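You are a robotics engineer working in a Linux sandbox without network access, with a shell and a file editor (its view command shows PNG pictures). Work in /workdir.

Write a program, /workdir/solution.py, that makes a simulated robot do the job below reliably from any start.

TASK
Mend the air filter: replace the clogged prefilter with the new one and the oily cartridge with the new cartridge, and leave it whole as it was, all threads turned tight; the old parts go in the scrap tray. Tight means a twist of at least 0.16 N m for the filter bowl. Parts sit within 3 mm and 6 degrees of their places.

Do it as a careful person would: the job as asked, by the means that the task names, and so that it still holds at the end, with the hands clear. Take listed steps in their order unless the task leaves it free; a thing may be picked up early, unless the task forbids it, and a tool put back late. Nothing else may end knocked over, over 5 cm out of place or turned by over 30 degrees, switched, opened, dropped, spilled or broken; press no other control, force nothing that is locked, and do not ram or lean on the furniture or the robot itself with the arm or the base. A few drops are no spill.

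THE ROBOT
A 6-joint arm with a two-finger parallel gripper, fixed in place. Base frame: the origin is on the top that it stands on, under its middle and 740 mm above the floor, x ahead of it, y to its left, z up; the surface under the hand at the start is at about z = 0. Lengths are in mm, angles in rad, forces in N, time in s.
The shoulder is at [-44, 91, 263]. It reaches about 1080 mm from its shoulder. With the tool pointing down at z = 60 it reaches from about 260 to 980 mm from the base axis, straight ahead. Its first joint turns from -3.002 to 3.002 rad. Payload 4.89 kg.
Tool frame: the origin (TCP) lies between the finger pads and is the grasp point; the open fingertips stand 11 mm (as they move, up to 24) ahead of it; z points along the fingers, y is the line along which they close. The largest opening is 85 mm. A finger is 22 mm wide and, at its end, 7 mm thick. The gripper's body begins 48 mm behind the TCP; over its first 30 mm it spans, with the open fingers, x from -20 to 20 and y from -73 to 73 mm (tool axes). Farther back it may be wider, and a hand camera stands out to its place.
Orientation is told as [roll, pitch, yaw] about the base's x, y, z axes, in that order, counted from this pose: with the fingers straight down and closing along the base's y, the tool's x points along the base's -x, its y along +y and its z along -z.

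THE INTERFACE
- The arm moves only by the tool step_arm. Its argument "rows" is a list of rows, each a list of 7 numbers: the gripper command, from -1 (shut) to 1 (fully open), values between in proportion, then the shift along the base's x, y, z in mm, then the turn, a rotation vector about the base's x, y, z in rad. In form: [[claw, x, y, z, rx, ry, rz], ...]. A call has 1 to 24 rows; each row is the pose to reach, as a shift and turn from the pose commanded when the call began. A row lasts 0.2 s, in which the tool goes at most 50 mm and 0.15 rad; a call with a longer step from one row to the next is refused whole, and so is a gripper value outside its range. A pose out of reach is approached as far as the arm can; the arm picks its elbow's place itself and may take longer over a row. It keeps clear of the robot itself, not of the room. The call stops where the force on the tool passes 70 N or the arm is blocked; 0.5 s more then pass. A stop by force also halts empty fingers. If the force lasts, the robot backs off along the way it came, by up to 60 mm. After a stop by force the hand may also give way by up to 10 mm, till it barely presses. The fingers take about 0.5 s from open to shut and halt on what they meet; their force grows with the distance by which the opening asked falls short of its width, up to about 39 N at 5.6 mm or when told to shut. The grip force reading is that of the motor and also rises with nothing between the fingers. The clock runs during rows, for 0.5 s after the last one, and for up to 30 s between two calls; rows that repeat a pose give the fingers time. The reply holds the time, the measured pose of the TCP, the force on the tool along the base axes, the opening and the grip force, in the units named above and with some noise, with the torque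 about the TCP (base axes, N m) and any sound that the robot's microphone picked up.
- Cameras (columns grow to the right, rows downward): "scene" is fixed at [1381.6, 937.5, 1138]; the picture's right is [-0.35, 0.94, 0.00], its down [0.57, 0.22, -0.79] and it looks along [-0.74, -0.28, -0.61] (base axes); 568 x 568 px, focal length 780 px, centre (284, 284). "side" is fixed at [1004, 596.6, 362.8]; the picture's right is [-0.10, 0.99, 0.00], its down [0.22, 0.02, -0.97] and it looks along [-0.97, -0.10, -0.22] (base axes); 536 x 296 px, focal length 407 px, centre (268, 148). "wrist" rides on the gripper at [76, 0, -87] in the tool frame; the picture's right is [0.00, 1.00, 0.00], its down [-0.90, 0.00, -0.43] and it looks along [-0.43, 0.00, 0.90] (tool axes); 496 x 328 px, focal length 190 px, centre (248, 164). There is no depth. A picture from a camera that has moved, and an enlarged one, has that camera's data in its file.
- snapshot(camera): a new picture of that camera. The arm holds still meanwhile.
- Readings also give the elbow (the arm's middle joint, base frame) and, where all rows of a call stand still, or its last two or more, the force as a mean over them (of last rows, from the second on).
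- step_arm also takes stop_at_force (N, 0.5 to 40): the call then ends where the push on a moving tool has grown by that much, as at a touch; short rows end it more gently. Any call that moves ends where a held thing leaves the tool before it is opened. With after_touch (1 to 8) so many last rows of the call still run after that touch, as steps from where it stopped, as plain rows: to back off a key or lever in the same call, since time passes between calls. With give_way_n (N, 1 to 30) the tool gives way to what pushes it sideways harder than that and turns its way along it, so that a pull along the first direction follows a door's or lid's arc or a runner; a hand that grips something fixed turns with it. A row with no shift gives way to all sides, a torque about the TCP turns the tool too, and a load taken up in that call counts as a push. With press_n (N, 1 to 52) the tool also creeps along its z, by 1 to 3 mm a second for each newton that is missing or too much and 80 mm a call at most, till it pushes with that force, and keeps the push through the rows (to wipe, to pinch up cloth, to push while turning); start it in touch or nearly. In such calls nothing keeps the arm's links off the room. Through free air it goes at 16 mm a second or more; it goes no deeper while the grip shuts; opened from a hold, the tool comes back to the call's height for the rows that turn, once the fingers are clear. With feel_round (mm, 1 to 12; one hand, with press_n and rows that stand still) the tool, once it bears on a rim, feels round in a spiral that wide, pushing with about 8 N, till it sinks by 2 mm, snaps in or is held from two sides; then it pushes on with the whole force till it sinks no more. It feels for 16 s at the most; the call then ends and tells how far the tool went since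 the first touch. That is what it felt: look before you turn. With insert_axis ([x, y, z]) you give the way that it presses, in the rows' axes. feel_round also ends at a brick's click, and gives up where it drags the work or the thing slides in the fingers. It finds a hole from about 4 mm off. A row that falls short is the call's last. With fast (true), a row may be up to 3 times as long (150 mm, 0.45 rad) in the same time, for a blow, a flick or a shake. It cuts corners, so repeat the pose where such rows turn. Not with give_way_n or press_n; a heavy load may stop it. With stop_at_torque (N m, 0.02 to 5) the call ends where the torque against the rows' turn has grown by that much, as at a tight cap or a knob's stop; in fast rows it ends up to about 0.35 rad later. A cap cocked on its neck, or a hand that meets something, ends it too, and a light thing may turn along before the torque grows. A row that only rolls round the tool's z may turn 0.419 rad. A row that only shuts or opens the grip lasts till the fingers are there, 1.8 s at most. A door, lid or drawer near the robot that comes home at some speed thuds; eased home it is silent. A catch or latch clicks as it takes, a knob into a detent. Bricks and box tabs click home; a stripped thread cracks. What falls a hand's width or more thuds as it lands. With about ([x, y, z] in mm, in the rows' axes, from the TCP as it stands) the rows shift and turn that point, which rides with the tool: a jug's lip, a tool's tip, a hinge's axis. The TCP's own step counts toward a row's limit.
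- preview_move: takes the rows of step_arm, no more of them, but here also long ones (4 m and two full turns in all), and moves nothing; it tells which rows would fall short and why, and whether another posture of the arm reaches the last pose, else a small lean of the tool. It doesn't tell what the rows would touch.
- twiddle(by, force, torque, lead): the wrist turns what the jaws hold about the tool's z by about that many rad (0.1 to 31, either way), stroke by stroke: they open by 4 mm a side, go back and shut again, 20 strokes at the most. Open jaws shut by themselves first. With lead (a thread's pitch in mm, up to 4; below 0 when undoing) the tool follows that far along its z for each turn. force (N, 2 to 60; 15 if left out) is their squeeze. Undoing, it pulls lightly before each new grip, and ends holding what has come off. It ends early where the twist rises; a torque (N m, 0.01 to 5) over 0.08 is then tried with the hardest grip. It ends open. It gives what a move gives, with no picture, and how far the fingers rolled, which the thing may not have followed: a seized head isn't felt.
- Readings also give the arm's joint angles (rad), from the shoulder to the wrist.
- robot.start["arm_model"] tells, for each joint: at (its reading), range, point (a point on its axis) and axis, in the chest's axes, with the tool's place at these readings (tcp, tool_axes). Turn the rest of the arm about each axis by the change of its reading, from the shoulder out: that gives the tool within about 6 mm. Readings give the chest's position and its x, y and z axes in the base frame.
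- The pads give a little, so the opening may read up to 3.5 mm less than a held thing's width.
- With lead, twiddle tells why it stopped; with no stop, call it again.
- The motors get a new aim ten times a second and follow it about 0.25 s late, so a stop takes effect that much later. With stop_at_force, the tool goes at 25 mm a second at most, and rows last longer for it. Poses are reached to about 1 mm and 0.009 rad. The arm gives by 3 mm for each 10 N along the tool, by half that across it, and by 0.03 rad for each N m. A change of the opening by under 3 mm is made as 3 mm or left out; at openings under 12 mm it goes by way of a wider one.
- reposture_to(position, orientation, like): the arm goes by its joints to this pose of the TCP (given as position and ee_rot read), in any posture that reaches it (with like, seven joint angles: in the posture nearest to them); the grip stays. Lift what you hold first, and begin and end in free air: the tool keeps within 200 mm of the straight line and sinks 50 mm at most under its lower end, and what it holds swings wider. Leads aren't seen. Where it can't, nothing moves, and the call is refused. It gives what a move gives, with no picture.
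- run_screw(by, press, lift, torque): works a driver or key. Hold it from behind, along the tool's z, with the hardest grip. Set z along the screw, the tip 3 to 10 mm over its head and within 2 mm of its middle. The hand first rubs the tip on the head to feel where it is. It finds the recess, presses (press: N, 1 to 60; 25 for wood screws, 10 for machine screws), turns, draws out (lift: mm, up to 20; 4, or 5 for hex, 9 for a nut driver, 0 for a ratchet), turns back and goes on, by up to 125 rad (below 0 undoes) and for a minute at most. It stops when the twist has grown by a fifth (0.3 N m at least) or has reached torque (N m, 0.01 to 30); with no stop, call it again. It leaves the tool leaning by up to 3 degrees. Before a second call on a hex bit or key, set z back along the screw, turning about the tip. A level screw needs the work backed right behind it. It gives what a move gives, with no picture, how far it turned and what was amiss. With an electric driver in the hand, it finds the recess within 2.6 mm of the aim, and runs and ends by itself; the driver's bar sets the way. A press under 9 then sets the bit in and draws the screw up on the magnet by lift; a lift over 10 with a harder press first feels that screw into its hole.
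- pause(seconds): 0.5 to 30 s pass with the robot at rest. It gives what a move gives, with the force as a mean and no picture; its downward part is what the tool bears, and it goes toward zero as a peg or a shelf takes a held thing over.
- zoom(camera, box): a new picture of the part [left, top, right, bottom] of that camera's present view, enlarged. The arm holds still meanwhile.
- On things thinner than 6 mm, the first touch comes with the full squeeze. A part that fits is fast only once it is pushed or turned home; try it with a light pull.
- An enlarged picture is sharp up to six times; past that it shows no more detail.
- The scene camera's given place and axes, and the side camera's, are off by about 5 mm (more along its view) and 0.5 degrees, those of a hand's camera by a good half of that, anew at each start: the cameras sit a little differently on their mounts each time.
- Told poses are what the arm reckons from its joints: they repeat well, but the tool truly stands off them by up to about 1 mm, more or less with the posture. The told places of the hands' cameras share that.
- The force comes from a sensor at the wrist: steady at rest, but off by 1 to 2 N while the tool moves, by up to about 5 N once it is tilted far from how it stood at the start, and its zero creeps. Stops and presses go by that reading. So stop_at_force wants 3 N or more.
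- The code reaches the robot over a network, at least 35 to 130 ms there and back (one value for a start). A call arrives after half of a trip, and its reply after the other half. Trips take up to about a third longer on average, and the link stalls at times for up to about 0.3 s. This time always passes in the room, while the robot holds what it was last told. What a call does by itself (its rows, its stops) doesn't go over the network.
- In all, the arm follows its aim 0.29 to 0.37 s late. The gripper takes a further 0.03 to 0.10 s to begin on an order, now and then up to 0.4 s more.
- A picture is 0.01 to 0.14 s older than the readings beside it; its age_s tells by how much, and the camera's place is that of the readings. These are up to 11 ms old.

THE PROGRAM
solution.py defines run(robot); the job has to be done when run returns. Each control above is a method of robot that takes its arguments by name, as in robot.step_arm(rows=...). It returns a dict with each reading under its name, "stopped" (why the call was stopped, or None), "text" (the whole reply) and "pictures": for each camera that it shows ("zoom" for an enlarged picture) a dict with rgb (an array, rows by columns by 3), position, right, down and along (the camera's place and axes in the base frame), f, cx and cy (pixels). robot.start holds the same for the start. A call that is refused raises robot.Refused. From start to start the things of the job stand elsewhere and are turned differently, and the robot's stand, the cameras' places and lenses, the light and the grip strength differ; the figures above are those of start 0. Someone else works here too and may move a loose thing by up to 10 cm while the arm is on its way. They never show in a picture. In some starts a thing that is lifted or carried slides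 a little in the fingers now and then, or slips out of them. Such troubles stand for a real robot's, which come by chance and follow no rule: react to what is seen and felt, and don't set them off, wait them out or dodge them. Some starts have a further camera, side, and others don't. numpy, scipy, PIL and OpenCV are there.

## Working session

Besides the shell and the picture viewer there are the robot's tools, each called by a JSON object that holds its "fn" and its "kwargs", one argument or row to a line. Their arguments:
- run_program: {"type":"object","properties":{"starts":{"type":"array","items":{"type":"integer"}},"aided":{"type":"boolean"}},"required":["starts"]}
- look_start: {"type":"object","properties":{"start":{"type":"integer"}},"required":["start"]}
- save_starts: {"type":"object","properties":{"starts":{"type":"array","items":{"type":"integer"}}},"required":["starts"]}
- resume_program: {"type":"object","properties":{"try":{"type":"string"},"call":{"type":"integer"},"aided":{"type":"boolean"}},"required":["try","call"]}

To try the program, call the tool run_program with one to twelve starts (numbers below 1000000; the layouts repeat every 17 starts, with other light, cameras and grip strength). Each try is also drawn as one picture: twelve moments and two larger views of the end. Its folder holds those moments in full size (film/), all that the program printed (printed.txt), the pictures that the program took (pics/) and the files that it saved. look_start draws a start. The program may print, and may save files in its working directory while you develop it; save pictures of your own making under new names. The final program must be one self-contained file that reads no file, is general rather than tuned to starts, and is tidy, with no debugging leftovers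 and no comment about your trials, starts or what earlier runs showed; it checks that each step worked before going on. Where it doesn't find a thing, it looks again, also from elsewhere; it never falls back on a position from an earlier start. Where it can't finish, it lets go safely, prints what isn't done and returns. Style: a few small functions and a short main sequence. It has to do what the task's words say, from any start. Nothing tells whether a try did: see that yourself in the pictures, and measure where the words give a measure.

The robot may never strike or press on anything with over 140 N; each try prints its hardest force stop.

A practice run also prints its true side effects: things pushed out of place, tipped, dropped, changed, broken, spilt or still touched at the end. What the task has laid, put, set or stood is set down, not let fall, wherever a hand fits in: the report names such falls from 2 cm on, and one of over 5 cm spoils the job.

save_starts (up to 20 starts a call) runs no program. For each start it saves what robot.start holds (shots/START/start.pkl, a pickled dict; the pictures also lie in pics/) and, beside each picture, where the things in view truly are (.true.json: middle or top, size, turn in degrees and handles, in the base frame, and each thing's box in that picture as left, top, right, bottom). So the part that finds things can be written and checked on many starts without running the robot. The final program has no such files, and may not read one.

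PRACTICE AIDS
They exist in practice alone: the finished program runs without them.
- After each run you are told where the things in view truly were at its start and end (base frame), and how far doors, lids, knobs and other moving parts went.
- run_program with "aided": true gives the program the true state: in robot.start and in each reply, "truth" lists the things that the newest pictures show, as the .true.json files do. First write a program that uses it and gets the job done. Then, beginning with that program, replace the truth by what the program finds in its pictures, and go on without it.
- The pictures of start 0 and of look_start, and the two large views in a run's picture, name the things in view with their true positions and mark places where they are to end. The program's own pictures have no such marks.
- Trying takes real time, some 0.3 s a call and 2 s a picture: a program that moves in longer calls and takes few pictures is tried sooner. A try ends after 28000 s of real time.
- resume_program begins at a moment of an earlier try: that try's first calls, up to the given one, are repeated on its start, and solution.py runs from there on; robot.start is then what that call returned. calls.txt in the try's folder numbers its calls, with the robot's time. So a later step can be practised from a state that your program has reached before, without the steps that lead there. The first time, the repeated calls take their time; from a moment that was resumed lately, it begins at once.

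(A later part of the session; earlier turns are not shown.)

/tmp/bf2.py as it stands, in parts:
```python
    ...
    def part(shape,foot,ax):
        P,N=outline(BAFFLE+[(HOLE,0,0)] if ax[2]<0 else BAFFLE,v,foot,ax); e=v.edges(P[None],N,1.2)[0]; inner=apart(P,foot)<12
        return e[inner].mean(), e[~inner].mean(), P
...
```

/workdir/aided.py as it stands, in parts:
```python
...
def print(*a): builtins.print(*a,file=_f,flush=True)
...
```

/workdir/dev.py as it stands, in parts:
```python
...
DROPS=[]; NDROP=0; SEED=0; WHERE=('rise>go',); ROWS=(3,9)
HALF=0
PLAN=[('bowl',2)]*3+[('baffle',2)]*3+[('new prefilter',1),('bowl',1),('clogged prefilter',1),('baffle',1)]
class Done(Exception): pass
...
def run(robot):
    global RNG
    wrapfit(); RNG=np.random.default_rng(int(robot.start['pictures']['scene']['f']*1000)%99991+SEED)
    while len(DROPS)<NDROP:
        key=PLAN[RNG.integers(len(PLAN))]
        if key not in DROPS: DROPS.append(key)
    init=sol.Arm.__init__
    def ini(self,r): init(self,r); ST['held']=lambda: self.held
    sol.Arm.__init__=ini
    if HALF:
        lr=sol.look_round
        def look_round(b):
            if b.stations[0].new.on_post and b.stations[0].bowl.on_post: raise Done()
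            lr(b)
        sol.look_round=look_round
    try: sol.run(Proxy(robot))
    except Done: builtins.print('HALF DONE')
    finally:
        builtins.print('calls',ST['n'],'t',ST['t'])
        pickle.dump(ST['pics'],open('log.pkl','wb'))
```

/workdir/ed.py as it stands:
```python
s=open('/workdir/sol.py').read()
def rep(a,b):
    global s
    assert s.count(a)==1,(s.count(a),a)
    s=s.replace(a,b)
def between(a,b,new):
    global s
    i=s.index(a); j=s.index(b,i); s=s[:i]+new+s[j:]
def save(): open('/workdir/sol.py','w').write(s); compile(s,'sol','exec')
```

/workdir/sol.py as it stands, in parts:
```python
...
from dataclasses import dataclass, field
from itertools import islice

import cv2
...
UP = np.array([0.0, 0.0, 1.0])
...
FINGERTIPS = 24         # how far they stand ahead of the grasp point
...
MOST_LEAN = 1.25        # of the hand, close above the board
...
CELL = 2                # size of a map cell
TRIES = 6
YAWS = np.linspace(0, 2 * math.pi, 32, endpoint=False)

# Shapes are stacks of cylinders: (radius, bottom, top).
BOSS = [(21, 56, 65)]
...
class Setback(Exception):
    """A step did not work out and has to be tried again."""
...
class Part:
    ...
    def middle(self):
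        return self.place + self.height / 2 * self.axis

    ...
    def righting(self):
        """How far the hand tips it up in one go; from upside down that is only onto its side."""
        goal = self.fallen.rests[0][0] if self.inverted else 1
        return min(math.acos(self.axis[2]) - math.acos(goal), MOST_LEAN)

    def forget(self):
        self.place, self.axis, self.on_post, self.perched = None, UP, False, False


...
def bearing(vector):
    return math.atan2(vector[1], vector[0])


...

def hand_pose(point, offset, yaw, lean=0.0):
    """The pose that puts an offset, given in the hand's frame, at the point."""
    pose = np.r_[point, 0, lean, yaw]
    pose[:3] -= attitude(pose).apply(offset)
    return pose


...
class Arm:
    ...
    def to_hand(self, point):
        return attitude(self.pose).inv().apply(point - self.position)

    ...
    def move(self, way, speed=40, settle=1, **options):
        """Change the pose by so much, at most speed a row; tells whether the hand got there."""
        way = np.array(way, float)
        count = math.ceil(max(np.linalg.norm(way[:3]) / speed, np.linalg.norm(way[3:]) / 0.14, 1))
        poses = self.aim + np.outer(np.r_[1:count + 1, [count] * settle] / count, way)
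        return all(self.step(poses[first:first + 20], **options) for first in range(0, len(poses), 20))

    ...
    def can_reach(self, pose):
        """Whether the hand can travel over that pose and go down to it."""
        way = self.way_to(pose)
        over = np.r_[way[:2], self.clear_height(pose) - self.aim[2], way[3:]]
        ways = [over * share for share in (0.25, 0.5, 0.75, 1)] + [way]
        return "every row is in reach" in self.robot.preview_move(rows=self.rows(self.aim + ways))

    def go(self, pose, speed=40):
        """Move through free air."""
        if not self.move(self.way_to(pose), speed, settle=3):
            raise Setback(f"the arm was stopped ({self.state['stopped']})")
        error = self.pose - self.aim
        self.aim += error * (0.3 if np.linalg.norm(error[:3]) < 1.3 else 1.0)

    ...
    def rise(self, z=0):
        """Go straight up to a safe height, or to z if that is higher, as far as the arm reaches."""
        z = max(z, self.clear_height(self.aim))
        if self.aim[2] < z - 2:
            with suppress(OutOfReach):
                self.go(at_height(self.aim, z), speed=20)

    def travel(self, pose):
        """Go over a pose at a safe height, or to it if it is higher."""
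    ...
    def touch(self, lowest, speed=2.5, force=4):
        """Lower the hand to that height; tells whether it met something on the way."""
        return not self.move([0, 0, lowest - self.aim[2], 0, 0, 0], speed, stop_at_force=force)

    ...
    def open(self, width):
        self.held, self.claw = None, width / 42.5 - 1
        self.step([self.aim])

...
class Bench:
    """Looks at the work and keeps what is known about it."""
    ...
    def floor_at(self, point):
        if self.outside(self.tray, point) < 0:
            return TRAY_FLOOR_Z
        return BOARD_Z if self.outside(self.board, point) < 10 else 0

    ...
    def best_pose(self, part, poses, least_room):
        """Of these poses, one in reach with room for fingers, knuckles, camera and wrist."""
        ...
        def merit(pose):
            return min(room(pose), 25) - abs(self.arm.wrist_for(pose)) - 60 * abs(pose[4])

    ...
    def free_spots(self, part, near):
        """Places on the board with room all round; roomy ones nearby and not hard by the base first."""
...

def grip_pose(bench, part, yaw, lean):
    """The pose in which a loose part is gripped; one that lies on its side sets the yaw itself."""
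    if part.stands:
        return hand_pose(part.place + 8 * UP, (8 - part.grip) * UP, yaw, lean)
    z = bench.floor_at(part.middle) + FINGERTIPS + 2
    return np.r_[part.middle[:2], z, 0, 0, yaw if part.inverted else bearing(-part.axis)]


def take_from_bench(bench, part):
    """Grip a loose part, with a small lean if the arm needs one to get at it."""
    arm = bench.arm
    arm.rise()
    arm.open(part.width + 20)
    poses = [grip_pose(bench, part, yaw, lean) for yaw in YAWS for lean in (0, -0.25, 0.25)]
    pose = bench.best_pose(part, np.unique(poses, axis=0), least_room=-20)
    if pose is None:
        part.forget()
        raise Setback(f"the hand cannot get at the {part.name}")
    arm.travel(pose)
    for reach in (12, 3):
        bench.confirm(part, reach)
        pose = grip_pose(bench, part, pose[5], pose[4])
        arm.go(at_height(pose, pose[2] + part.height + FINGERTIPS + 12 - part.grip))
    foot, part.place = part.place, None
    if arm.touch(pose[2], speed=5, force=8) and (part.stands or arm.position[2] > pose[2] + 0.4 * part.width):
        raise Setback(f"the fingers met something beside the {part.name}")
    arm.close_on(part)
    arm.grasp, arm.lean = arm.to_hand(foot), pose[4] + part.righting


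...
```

View /tmp/a.png

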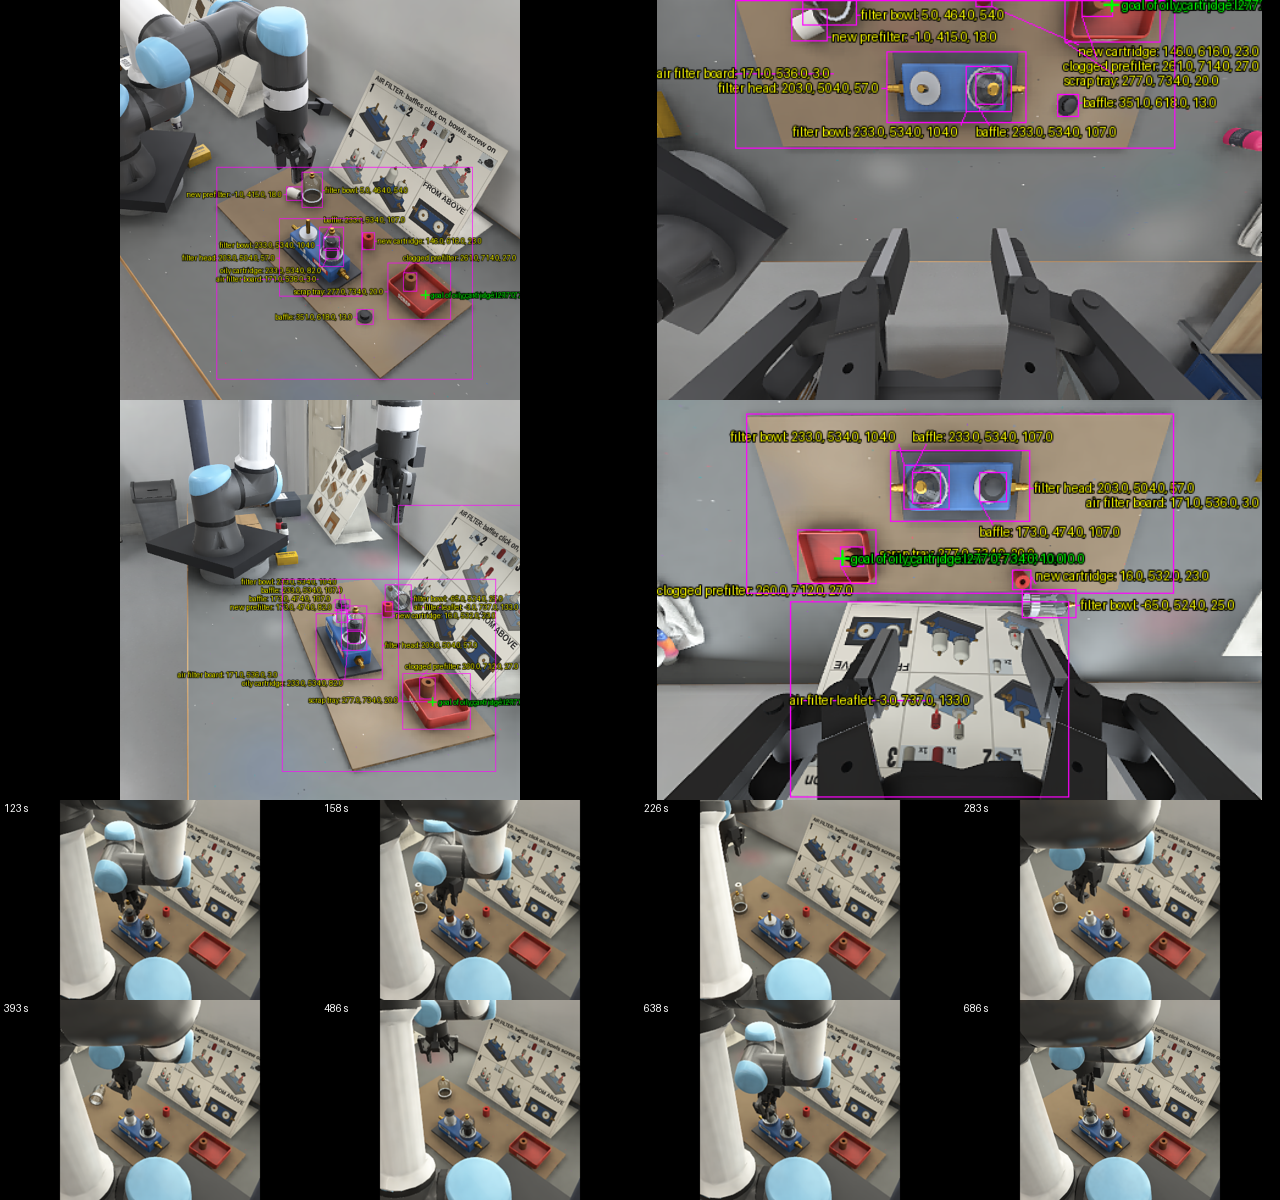

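```bash
cd /workdir && python - <<'E'
import ed
ed.rep("TRIES = 6\n","TRIES = 8\n")
ed.rep("YAWS = np.linspace(0, 2 * math.pi, 32, endpoint=False)\n","YAWS = np.linspace(0, 2 * math.pi, 32, endpoint=False)\nTILTS = (0, -0.25, 0.25)\n")
ed.rep("from itertools import islice\n","from itertools import islice, product\n")
ed.rep('''def hand_pose(point, offset, yaw, lean=0.0):''','''def hand_pose(point, offset, yaw, lean=0.0, roll=0.0):''')
ed.rep("    pose = np.r_[point, 0, lean, yaw]\n","    pose = np.r_[point, roll, lean, yaw]\n")
ed.rep('''        """How far the hand tips it up in one go; from upside down that is only onto its side."""''','''        """How far it is to be tipped up in one go: till it stands, or from upside down onto its side."""''')
ed.rep("        return min(math.acos(self.axis[2]) - math.acos(goal), MOST_LEAN)\n","        return math.acos(self.axis[2]) - math.acos(goal)\n")
ed.rep("- 60 * abs(pose[4])","- 60 * np.abs(pose[3:5]).sum()")
ed.between("def grip_pose(","    if pose is None:\n        part.forget()",'''def grip_pose(bench, part, roll, lean, yaw):
    """The pose in which a loose part is gripped; one that lies on its side sets the yaw itself."""
    if part.stands:
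        return hand_pose(part.place + 8 * UP, (8 - part.grip) * UP, yaw, lean)
    z = bench.floor_at(part.middle) + FINGERTIPS + 2 + 16 * max(abs(roll), abs(lean))
    yaw = yaw if part.inverted else bearing(-part.axis)
    return hand_pose(part.middle, (part.middle[2] - z) * UP, yaw, lean, roll)


def take_from_bench(bench, part):
    """Grip a loose part, with a small tilt if the hand needs one to get at it."""
    arm = bench.arm
    arm.rise()
    arm.open(part.width + 20)
    poses = [grip_pose(bench, part, *angles) for angles in product(TILTS, TILTS, YAWS)]
    pose = bench.best_pose(part, np.unique(poses, axis=0), least_room=-20)
''')
ed.rep("grip_pose(bench, part, pose[5], pose[4])","grip_pose(bench, part, *pose[3:])")
ed.rep("arm.to_hand(foot), pose[4] + part.righting\n","arm.to_hand(foot), min(pose[4] + part.righting, MOST_LEAN)\n")
ed.save()
s=open('dev.py').read()
s=s.replace("RNG=np.random.default_rng(int(robot.start['pictures']['scene']['f']*1000)%99991+SEED)","RNG=np.random.default_rng(int(robot.start['pictures']['scene']['rgb'].astype(int).sum())+SEED)")
s=s.replace("    if HALF:\n","""    sp=sol.Bench.sight_post
    def sight_post(b,st):
        a=b.arm; h=a.held
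        if h and (h.name,3) in DROPS:
            DROPS.remove((h.name,3)); a.rise(340)
            for spot in b.free_spots(h,st.post):
                ps=[np.r_[spot[:2],RNG.uniform(125,150),0,RNG.uniform(1.75,2.0),sol.bearing(spot)+d] for d in (0,.3,-.3,.6,-.6,.9,-.9)]
                ps=[p for p in ps if a.can_reach(p)]
                if ps: break
            p=ps[0]; p[2]=200; a.travel(p); a.touch(75,speed=5,force=5); a.move([0,0,4,0,0,0]); sol.print('FORCED TUMBLE',a.pose); a.open(60); h.forget(); a.rise(); a.go(np.r_[a.aim[:3],0,0,a.aim[5]])
            raise sol.Setback('tumbled')
        return sp(b,st)
    sol.Bench.sight_post=sight_post
    if HALF:
""")
s=s.replace("PLAN=[('bowl',2)]*3+[('baffle',2)]*3+","PLAN=[('bowl',2)]*3+[('baffle',3)]*8+")
open('dev.py','w').write(s)
E
awk 'length>120{print FILENAME": "FNR}' sol.py; python -c "import sol"; sed 's/NDROP=0/NDROP=2/; s/HALF=0/HALF=1/' dev.py > solution.py
```

```text
(no output)
```

{"fn": "run_program", "kwargs": {
  "starts": [79,86,78,81,82,85,87,88,75,57],
  "aided": true
}}

```text
start 79: the program ran to its end; ended at 565 s after 378 calls; force stops 0; side effects: none; picture: runs/047_start79/film.png
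truly, at the start (base frame, mm): new prefilter middle [432.0, -294.0, 23.0], turned 161.0 degrees; new cartridge middle [430.0, -422.0, 23.0], turned -174.0 degrees; baffle middle [263.0, -508.0, 107.0], turned -90.0 degrees; filter bowl middle [263.0, -508.0, 104.0], turned -90.0 degrees; baffle middle [263.0, -592.0, 107.0], turned -90.0 degrees; filter bowl middle [263.0, -592.0, 104.0], turned -90.0 degrees; clogged prefilter middle [263.0, -508.0, 82.0], turned -90.0 degrees; oily cartridge middle [263.0, -592.0, 82.0], turned -90.0 degrees; f scrap top [373.0, -765.0, 10.0], turned -90.0 degrees; filter head middle [263.0, -550.0, 57.0], turned -90.0 degrees; air filter board middle [308.0, -550.0, 3.0], turned -90.0 degrees
truly, at the end (base frame, mm): new prefilter middle [264.0, -508.0, 82.0], turned 69.0 degrees; new cartridge middle [430.0, -422.0, 23.0], turned -174.0 degrees; baffle middle [264.0, -508.0, 107.0], turned -69.0 degrees; filter bowl middle [264.0, -508.0, 104.0], turned -174.0 degrees; baffle middle [264.0, -592.0, 107.0], turned -90.0 degrees; filter bowl middle [264.0, -592.0, 104.0], turned -90.0 degrees; clogged prefilter middle [370.0, -782.0, 27.0], turned -83.0 degrees; oily cartridge middle [264.0, -592.0, 82.0], turned -90.0 degrees; f scrap top [373.0, -765.0, 10.0], turned -90.0 degrees; filter head middle [264.0, -550.0, 57.0], turned -90.0 degrees; air filter board middle [308.0, -550.0, 3.0], turned -90.0 degrees; scrap tray middle [373.0, -765.0, 20.0], turned -90.0 degrees; air filter leaflet middle [582.0, -552.0, 133.0], turned -93.0 degrees
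179 FORCED TUMBLE [ 371.3  -348.1   306.1    -3.13    1.16   -3.88]
182 Trying again: tumbled.
270 FORCED DROP ('bowl', 2) 5
271 Trying again: the bowl slipped out of the fingers.
HALF DONE
calls 378 t 565.2

start 86: the program ran to its end; ended at 592 s after 351 calls; force stops 0; side effects: none; picture: runs/047_start86/film.png
truly, at the start (base frame, mm): new prefilter middle [93.0, 412.0, 23.0], turned 158.0 degrees; new cartridge middle [53.0, 435.0, 23.0], turned -126.0 degrees; baffle middle [173.0, 475.0, 107.0], turned 45.0 degrees; filter bowl middle [173.0, 475.0, 104.0], turned 45.0 degrees; baffle middle [233.0, 534.0, 107.0], turned 45.0 degrees; filter bowl middle [233.0, 534.0, 104.0], turned 45.0 degrees; clogged prefilter middle [173.0, 475.0, 82.0], turned 45.0 degrees; oily cartridge middle [233.0, 534.0, 82.0], turned 45.0 degrees; f scrap top [277.0, 734.0, 10.0], turned 45.0 degrees; air filter leaflet middle [-75.0, 660.0, 133.0], turned 47.0 degrees; air filter board middle [171.0, 536.0, 3.0], turned 45.0 degrees; filter head middle [203.0, 504.0, 57.0], turned 45.0 degrees; scrap tray middle [277.0, 734.0, 20.0], turned 45.0 degrees
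truly, at the end (base frame, mm): new prefilter middle [173.0, 474.0, 82.0], turned -156.0 degrees; new cartridge middle [52.0, 435.0, 23.0], turned -126.0 degrees; baffle middle [172.0, 474.0, 107.0], turned 112.0 degrees; filter bowl middle [172.0, 474.0, 104.0], turned -73.0 degrees; baffle middle [232.0, 533.0, 107.0], turned 45.0 degrees; filter bowl middle [232.0, 533.0, 104.0], turned 45.0 degrees; clogged prefilter middle [260.0, 712.0, 27.0], turned 51.0 degrees; oily cartridge middle [232.0, 533.0, 82.0], turned 45.0 degrees; f scrap top [277.0, 734.0, 10.0], turned 45.0 degrees; filter head middle [202.0, 504.0, 57.0], turned 45.0 degrees; air filter board middle [171.0, 536.0, 3.0], turned 45.0 degrees; scrap tray middle [277.0, 734.0, 20.0], turned 45.0 degrees; air filter leaflet middle [-123.0, 645.0, 133.0], turned 48.0 degrees
133 FORCED DROP ('new prefilter', 1) 6
134 Trying again: the new prefilter slipped out of the fingers.
198 FORCED TUMBLE [ 79.3  554.   131.2   -3.15   1.23  -1.72]
201 Trying again: tumbled.
236 Trying again: the bowl is not where it was.
HALF DONE
calls 351 t 591.8

start 78: the program ran to its end; ended at 331 s after 215 calls; force stops 0; side effects: f baffle0 is still touched; picture: runs/047_start78/film.png
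truly, at the start (base frame, mm): new prefilter middle [576.0, -376.0, 23.0], turned 3.0 degrees; new cartridge middle [500.0, -336.0, 23.0], turned -144.0 degrees; baffle middle [392.0, -213.0, 107.0], turned 180.0 degrees; filter bowl middle [392.0, -213.0, 104.0], turned 180.0 degrees; baffle middle [308.0, -213.0, 107.0], turned 180.0 degrees; filter bowl middle [308.0, -213.0, 104.0], turned 180.0 degrees; clogged prefilter middle [392.0, -213.0, 82.0], turned 180.0 degrees; oily cartridge middle [308.0, -213.0, 82.0], turned 180.0 degrees; f scrap top [135.0, -323.0, 10.0], turned 180.0 degrees; filter head middle [350.0, -213.0, 57.0], turned 180.0 degrees; air filter board middle [350.0, -258.0, 3.0], turned 180.0 degrees
truly, at the end (base frame, mm): new prefilter middle [392.0, -214.0, 82.0], turned -162.0 degrees; new cartridge middle [500.0, -336.0, 23.0], turned -144.0 degrees; baffle middle [326.0, -285.0, 361.0], turned 160.0 degrees; filter bowl middle [555.0, -214.0, 54.0], turned -66.0 degrees; baffle middle [308.0, -214.0, 107.0], turned 180.0 degrees; filter bowl middle [308.0, -214.0, 104.0], turned 180.0 degrees; clogged prefilter middle [162.0, -322.0, 27.0], turned 180.0 degrees; oily cartridge middle [308.0, -214.0, 82.0], turned 180.0 degrees; f scrap top [135.0, -323.0, 10.0], turned 180.0 degrees; filter head middle [350.0, -214.0, 57.0], turned 180.0 degrees; air filter leaflet middle [322.0, -523.0, 133.0], turned 177.0 degrees; air filter board middle [350.0, -258.0, 3.0], turned 180.0 degrees; scrap tray middle [135.0, -323.0, 20.0], turned 180.0 degrees
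98 FORCED DROP ('baffle', 1) 3
99 Trying again: the baffle slipped out of the fingers.
145 Trying again: the new prefilter is not where it was.
193 Trying again: the arm was stopped (stopped in row 15: the arm was blocked (forearm on something outside); the commanded pose is now the measured one).
195 Trying again: the arm was stopped (stopped in row 3: the arm was blocked (forearm on something outside); the commanded pose is now the measured one).
197 Trying again: the arm was stopped (stopped in row 2: the arm was blocked (forearm on something outside); the commanded pose is now the measured one).
199 Trying again: the arm was stopped (stopped in row 2: the arm was blocked (forearm on something outside); the commanded pose is now the measured one).
202 Trying again: the arm was stopped (stopped in row 2: the arm was blocked (forearm on something outside); the commanded pose is now the measured one).
204 Trying again: the arm was stopped (stopped in row 3: the arm was blocked (forearm on something outside); the commanded pose is now the measured one).
206 Trying again: the arm was stopped (stopped in row 2: the arm was blocked (forearm on something outside); the commanded pose is now the measured one).
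214 The hand could not be cleared: row 1 steps farther than a row can; nothing moved.
214 Stopped, because the arm was stopped (stopped in row 2: the arm was blocked (forearm on something outside); the commanded pose is now the measured one). Not done: replace the prefilter, replace the cartridge.
calls 214 t 329.6

start 81: the program ran to its end; ended at 1717 s after 923 calls; force stops 0; side effects: none; picture: runs/047_start81/film.png
truly, at the start (base frame, mm): new prefilter middle [646.0, -272.0, 23.0], turned -40.0 degrees; new cartridge middle [352.0, -354.0, 23.0], turned 69.0 degrees; baffle middle [392.0, -213.0, 107.0], turned 180.0 degrees; filter bowl middle [392.0, -213.0, 104.0], turned 180.0 degrees; baffle middle [308.0, -213.0, 107.0], turned 180.0 degrees; filter bowl middle [308.0, -213.0, 104.0], turned 180.0 degrees; clogged prefilter middle [392.0, -213.0, 82.0], turned 180.0 degrees; oily cartridge middle [308.0, -213.0, 82.0], turned 180.0 degrees; f scrap top [135.0, -323.0, 10.0], turned 180.0 degrees; filter head middle [350.0, -213.0, 57.0], turned 180.0 degrees; air filter board middle [350.0, -258.0, 3.0], turned 180.0 degrees; pad box middle [855.0, -173.0, 14.0], turned -92.0 degrees
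truly, at the end (base frame, mm): new prefilter middle [393.0, -214.0, 82.0], turned -39.0 degrees; new cartridge middle [352.0, -354.0, 23.0], turned 69.0 degrees; baffle middle [392.0, -214.0, 107.0], turned 166.0 degrees; filter bowl middle [238.0, 141.0, 23.0], turned -21.0 degrees; baffle middle [308.0, -214.0, 107.0], turned -180.0 degrees; filter bowl middle [308.0, -214.0, 104.0], turned -180.0 degrees; clogged prefilter middle [118.0, -322.0, 27.0], turned -180.0 degrees; oily cartridge middle [308.0, -214.0, 82.0], turned -180.0 degrees; f scrap top [135.0, -323.0, 10.0], turned 180.0 degrees; scrap tray middle [135.0, -323.0, 20.0], turned 180.0 degrees; filter head middle [350.0, -214.0, 57.0], turned -180.0 degrees; air filter leaflet middle [321.0, -525.0, 133.0], turned 178.0 degrees; air filter board middle [350.0, -258.0, 3.0], turned 180.0 degrees
163 Trying again: the arm was stopped (stopped in row 13: the arm was blocked; the commanded pose is now the measured one).
204 FORCED DROP ('bowl', 2) 7
205 Trying again: the bowl slipped out of the fingers.
309 Trying again: the bowl was not found.
410 Trying again: the bowl was not found.
513 Trying again: the bowl was not found.
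616 Trying again: the bowl was not found.
717 Trying again: the bowl was not found.
820 Trying again: the bowl was not found.
923 Stopped, because the bowl was not found. Not done: replace the prefilter, replace the cartridge.
calls 923 t 1712.5

start 82: the program ran to its end; ended at 547 s after 365 calls; force stops 0; side effects: none; picture: runs/047_start82/film.png
truly, at the start (base frame, mm): new prefilter middle [106.0, 399.0, 23.0], turned -131.0 degrees; new cartridge middle [122.0, 558.0, 23.0], turned -144.0 degrees; baffle middle [173.0, 475.0, 107.0], turned 45.0 degrees; filter bowl middle [173.0, 475.0, 104.0], turned 45.0 degrees; baffle middle [233.0, 534.0, 107.0], turned 45.0 degrees; filter bowl middle [233.0, 534.0, 104.0], turned 45.0 degrees; clogged prefilter middle [173.0, 475.0, 82.0], turned 45.0 degrees; oily cartridge middle [233.0, 534.0, 82.0], turned 45.0 degrees; f scrap top [277.0, 734.0, 10.0], turned 45.0 degrees; filter head middle [203.0, 504.0, 57.0], turned 45.0 degrees; air filter board middle [171.0, 536.0, 3.0], turned 45.0 degrees
truly, at the end (base frame, mm): new prefilter middle [173.0, 474.0, 82.0], turned -125.0 degrees; new cartridge middle [122.0, 558.0, 23.0], turned -144.0 degrees; baffle middle [-39.0, 555.0, 7.0], turned -81.0 degrees; filter bowl middle [-5.0, 424.0, 54.0], turned 158.0 degrees; baffle middle [233.0, 534.0, 107.0], turned 45.0 degrees; filter bowl middle [233.0, 534.0, 104.0], turned 45.0 degrees; clogged prefilter middle [260.0, 712.0, 27.0], turned 45.0 degrees; oily cartridge middle [233.0, 534.0, 82.0], turned 45.0 degrees; f scrap top [277.0, 734.0, 10.0], turned 45.0 degrees; air filter leaflet middle [5.0, 757.0, 133.0], turned 46.0 degrees; air filter board middle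 [171.0, 536.0, 3.0], turned 45.0 degrees; filter head middle [203.0, 504.0, 57.0], turned 45.0 degrees; scrap tray middle [277.0, 734.0, 20.0], turned 45.0 degrees
101 Trying again: the baffle slipped out of the fingers.
157 FORCED DROP ('new prefilter', 1) 8
158 Trying again: the new prefilter slipped out of the fingers.
206 FORCED TUMBLE [ 45.6  520.4  274.    -3.11   1.33  -1.63]
209 Trying again: tumbled.
235 Trying again: the baffle is not where it was.
254 Trying again: the baffle is not where it was.
277 Trying again: the baffle is not where it was.
294 Trying again: the baffle is not where it was.
319 Trying again: the baffle is not where it was.
338 Trying again: the baffle is not where it was.
365 Stopped, because the baffle is not where it was. Not done: replace the prefilter, replace the cartridge.
calls 365 t 547.2

start 85: the program ran to its end; ended at 296 s after 191 calls; force stops 0; side effects: none; picture: runs/047_start85/film.png
truly, at the start (base frame, mm): new prefilter middle [1.0, 368.0, 23.0], turned -68.0 degrees; new cartridge middle [146.0, 616.0, 23.0], turned -91.0 degrees; baffle middle [173.0, 474.0, 107.0], turned 45.0 degrees; filter bowl middle [173.0, 474.0, 104.0], turned 45.0 degrees; baffle middle [233.0, 534.0, 107.0], turned 45.0 degrees; filter bowl middle [233.0, 534.0, 104.0], turned 45.0 degrees; clogged prefilter middle [173.0, 474.0, 82.0], turned 45.0 degrees; oily cartridge middle [233.0, 534.0, 82.0], turned 45.0 degrees; f scrap top [277.0, 734.0, 10.0], turned 45.0 degrees; air filter leaflet middle [-41.0, 712.0, 133.0], turned 45.0 degrees; filter head middle [203.0, 504.0, 57.0], turned 45.0 degrees; air filter board middle [171.0, 536.0, 3.0], turned 45.0 degrees
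truly, at the end (base frame, mm): new prefilter middle [173.0, 474.0, 82.0], turned -103.0 degrees; new cartridge middle [146.0, 616.0, 23.0], turned -91.0 degrees; baffle middle [112.0, 743.0, 12.0], turned 97.0 degrees; filter bowl middle [5.0, 464.0, 54.0], turned 158.0 degrees; baffle middle [232.0, 534.0, 107.0], turned 45.0 degrees; filter bowl middle [232.0, 534.0, 104.0], turned 45.0 degrees; clogged prefilter middle [260.0, 713.0, 27.0], turned 46.0 degrees; oily cartridge middle [232.0, 534.0, 82.0], turned 45.0 degrees; f scrap top [277.0, 734.0, 10.0], turned 45.0 degrees; air filter leaflet middle [-53.0, 724.0, 133.0], turned 46.0 degrees; filter head middle [203.0, 504.0, 57.0], turned 45.0 degrees; air filter board middle [171.0, 536.0, 3.0], turned 45.0 degrees; scrap tray middle [277.0, 734.0, 20.0], turned 45.0 degrees
185 FORCED TUMBLE [ 83.3  557.7  287.8    3.12   1.39   4.85]
188 Trying again: the arm cannot reach that far.
190 Stopped, because row 1 steps farther than a row can; nothing moved. Not done: replace the prefilter, replace the cartridge.
calls 190 t 296.2

start 87: the program ran to its end; ended at 1166 s after 955 calls; force stops 0; side effects: none; picture: runs/047_start87/film.png
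truly, at the start (base frame, mm): new prefilter middle [443.0, -296.0, 23.0], turned 140.0 degrees; new cartridge middle [381.0, -477.0, 23.0], turned 18.0 degrees; baffle middle [263.0, -508.0, 107.0], turned -90.0 degrees; filter bowl middle [263.0, -508.0, 104.0], turned -90.0 degrees; baffle middle [263.0, -592.0, 107.0], turned -90.0 degrees; filter bowl middle [263.0, -592.0, 104.0], turned -90.0 degrees; clogged prefilter middle [263.0, -508.0, 82.0], turned -90.0 degrees; oily cartridge middle [263.0, -592.0, 82.0], turned -90.0 degrees; f scrap top [373.0, -765.0, 10.0], turned -90.0 degrees
truly, at the end (base frame, mm): new prefilter middle [264.0, -509.0, 82.0], turned 143.0 degrees; new cartridge middle [381.0, -477.0, 23.0], turned 18.0 degrees; baffle middle [677.0, -139.0, 7.0], turned -64.0 degrees; filter bowl middle [263.0, -347.0, 54.0], turned 9.0 degrees; baffle middle [263.0, -592.0, 107.0], turned -90.0 degrees; filter bowl middle [263.0, -592.0, 104.0], turned -90.0 degrees; clogged prefilter middle [369.0, -782.0, 27.0], turned -90.0 degrees; oily cartridge middle [264.0, -592.0, 82.0], turned -90.0 degrees; f scrap top [373.0, -765.0, 10.0], turned -90.0 degrees; filter head middle [263.0, -550.0, 57.0], turned -90.0 degrees; air filter board middle [308.0, -550.0, 3.0], turned -90.0 degrees; scrap tray middle [373.0, -765.0, 20.0], turned -90.0 degrees; air filter leaflet middle [572.0, -551.0, 133.0], turned -90.0 degrees; ink middle [188.0, -1045.0, 37.0], turned -90.0 degrees; fixative middle [258.0, -1080.0, 37.0], turned -90.0 degrees
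139 FORCED DROP ('new prefilter', 1) 8
140 Trying again: the new prefilter slipped out of the fingers.
204 FORCED TUMBLE [ 375.   -380.6   308.7    -3.14    1.26   -3.93]
207 Trying again: tumbled.
317 Trying again: the baffle was not found.
427 Trying again: the baffle was not found.
529 Trying again: the baffle is not where it was.
637 Trying again: the baffle is not where it was.
747 Trying again: the baffle was not found.
855 Trying again: the baffle was not found.
955 Stopped, because the baffle is not where it was. Not done: replace the prefilter, replace the cartridge.
calls 955 t 1165.7

start 88: the program ran to its end; ended at 522 s after 323 calls; force stops 0; side effects: none; picture: runs/047_start88/film.png
truly, at the start (base frame, mm): new prefilter middle [84.0, 364.0, 23.0], turned 95.0 degrees; new cartridge middle [16.0, 532.0, 23.0], turned 174.0 degrees; baffle middle [173.0, 474.0, 107.0], turned 45.0 degrees; filter bowl middle [173.0, 474.0, 104.0], turned 45.0 degrees; baffle middle [233.0, 534.0, 107.0], turned 45.0 degrees; filter bowl middle [233.0, 534.0, 104.0], turned 45.0 degrees; clogged prefilter middle [173.0, 474.0, 82.0], turned 45.0 degrees; oily cartridge middle [233.0, 534.0, 82.0], turned 45.0 degrees; f scrap top [277.0, 734.0, 10.0], turned 45.0 degrees
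truly, at the end (base frame, mm): new prefilter middle [173.0, 474.0, 82.0], turned 80.0 degrees; new cartridge middle [16.0, 533.0, 23.0], turned 174.0 degrees; baffle middle [173.0, 474.0, 107.0], turned 45.0 degrees; filter bowl middle [173.0, 474.0, 104.0], turned -129.0 degrees; baffle middle [232.0, 534.0, 107.0], turned 45.0 degrees; filter bowl middle [232.0, 534.0, 104.0], turned 45.0 degrees; clogged prefilter middle [261.0, 713.0, 27.0], turned 45.0 degrees; oily cartridge middle [232.0, 534.0, 82.0], turned 45.0 degrees; f scrap top [277.0, 734.0, 10.0], turned 45.0 degrees; filter head middle [203.0, 504.0, 57.0], turned 45.0 degrees; air filter board middle [171.0, 536.0, 3.0], turned 45.0 degrees; air filter leaflet middle [-3.0, 737.0, 133.0], turned 43.0 degrees; scrap tray middle [277.0, 734.0, 20.0], turned 45.0 degrees
137 FORCED DROP ('new prefilter', 1) 6
138 Trying again: the new prefilter slipped out of the fingers.
195 FORCED DROP ('bowl', 2) 8
196 Trying again: the bowl slipped out of the fingers.
HALF DONE
calls 323 t 522.1

start 75: the program ran to its end; ended at 605 s after 339 calls; force stops 0; side effects: pressed on wally- with the arm or base; picture: runs/047_start75/film.png
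truly, at the start (base frame, mm): new prefilter middle [571.0, -240.0, 23.0], turned 30.0 degrees; new cartridge middle [391.0, -399.0, 23.0], turned -151.0 degrees; baffle middle [392.0, -263.0, 107.0], turned 180.0 degrees; filter bowl middle [392.0, -263.0, 104.0], turned 180.0 degrees; baffle middle [308.0, -263.0, 107.0], turned 180.0 degrees; filter bowl middle [308.0, -263.0, 104.0], turned 180.0 degrees; clogged prefilter middle [392.0, -263.0, 82.0], turned 180.0 degrees; oily cartridge middle [308.0, -263.0, 82.0], turned 180.0 degrees; f scrap top [135.0, -373.0, 10.0], turned 180.0 degrees; scrap tray middle [135.0, -373.0, 20.0], turned 180.0 degrees; air filter leaflet middle [340.0, -573.0, 133.0], turned 179.0 degrees; filter head middle [350.0, -263.0, 57.0], turned 180.0 degrees; air filter board middle [350.0, -308.0, 3.0], turned 180.0 degrees
truly, at the end (base frame, mm): new prefilter middle [393.0, -264.0, 82.0], turned -115.0 degrees; new cartridge middle [391.0, -400.0, 23.0], turned -151.0 degrees; baffle middle [393.0, -264.0, 107.0], turned 32.0 degrees; filter bowl middle [393.0, -264.0, 104.0], turned 39.0 degrees; baffle middle [309.0, -264.0, 107.0], turned 180.0 degrees; filter bowl middle [309.0, -264.0, 104.0], turned 180.0 degrees; clogged prefilter middle [164.0, -373.0, 27.0], turned -180.0 degrees; oily cartridge middle [309.0, -264.0, 82.0], turned 180.0 degrees; f scrap top [135.0, -373.0, 10.0], turned 180.0 degrees; filter head middle [351.0, -264.0, 57.0], turned 180.0 degrees; air filter board middle [350.0, -309.0, 3.0], turned 180.0 degrees; air filter leaflet middle [340.0, -573.0, 133.0], turned 179.0 degrees; scrap tray middle [135.0, -373.0, 20.0], turned 180.0 degrees
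164 Trying again: the arm was stopped (stopped in row 15: the arm was blocked (forearm on something outside); the commanded pose is now the measured one).
166 Trying again: the arm was stopped (stopped in row 3: the arm was blocked (forearm on something outside); the commanded pose is now the measured one).
168 Trying again: the arm was stopped (stopped in row 4: the arm was blocked (forearm on something outside); the commanded pose is now the measured one).
210 FORCED DROP ('bowl', 2) 7
211 Trying again: the bowl slipped out of the fingers.
HALF DONE
calls 339 t 605.3

start 57: the program ran to its end; ended at 1090 s after 597 calls; force stops 0; side effects: none; picture: runs/047_start57/film.png
truly, at the start (base frame, mm): new prefilter middle [165.0, -322.0, 23.0], turned 88.0 degrees; new cartridge middle [354.0, -367.0, 23.0], turned 159.0 degrees; baffle middle [213.0, -458.0, 107.0], turned -90.0 degrees; filter bowl middle [213.0, -458.0, 104.0], turned -90.0 degrees; baffle middle [213.0, -542.0, 107.0], turned -90.0 degrees; filter bowl middle [213.0, -542.0, 104.0], turned -90.0 degrees; clogged prefilter middle [213.0, -458.0, 82.0], turned -90.0 degrees; oily cartridge middle [213.0, -542.0, 82.0], turned -90.0 degrees; f scrap top [323.0, -715.0, 10.0], turned -90.0 degrees; filter head middle [213.0, -500.0, 57.0], turned -90.0 degrees; air filter board middle [258.0, -500.0, 3.0], turned -90.0 degrees; air filter leaflet middle [524.0, -495.0, 133.0], turned -89.0 degrees; scrap tray middle [323.0, -715.0, 20.0], turned -90.0 degrees
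truly, at the end (base frame, mm): new prefilter middle [167.0, -316.0, 23.0], turned 88.0 degrees; new cartridge middle [356.0, -361.0, 23.0], turned 159.0 degrees; baffle middle [216.0, -451.0, 107.0], turned -90.0 degrees; filter bowl middle [243.0, -513.0, 164.0], turned -3.0 degrees; baffle middle [217.0, -535.0, 107.0], turned -90.0 degrees; filter bowl middle [217.0, -535.0, 104.0], turned -90.0 degrees; clogged prefilter middle [216.0, -451.0, 82.0], turned -89.0 degrees; oily cartridge middle [217.0, -535.0, 82.0], turned -90.0 degrees; f scrap top [325.0, -709.0, 10.0], turned -90.0 degrees; filter head middle [216.0, -493.0, 57.0], turned -90.0 degrees; air filter board middle [260.0, -494.0, 3.0], turned -90.0 degrees; air filter leaflet middle [524.0, -495.0, 133.0], turned -89.0 degrees
100 Trying again: something is in the way of the bowl.
103 Trying again: the bowl slipped out of the fingers.
187 Trying again: the bowl was not found.
269 Trying again: the bowl was not found.
351 Trying again: the bowl was not found.
431 Trying again: the bowl was not found.
513 Trying again: the bowl was not found.
597 Stopped, because the bowl was not found. Not done: replace the prefilter, replace the cartridge.
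calls 597 t 1075.9
```

```bash
cd /workdir; ls; ls runs | tail -15
```

```text
__pycache__
aided.py
brown.py
chk.py
col.py
data.py
dev.py
drop.py
ed.py
eng.py
ex.py
exp1.py
exp2.py
held.py
lie.pkl
lie.py
lie2.py
lie3.py
mont.py
mounts.pkl
pics
pulls.py
rep.py
runs
shots
show.py
sol.py
sol_v1.py
sol_v2.py
sol_v3.py
sol_v4.py
sol_v5.py
sol_v6.py
sol_v7.py
solution.py
start0
t1.py
t2.py
t3.py
t4.py
t5.py
t6.py
t7.py
t8.py
046_start85
046_start86
046_start87
046_start88
046_start89
047_start57
047_start75
047_start78
047_start79
047_start81
047_start82
047_start85
047_start86
047_start87
047_start88
```

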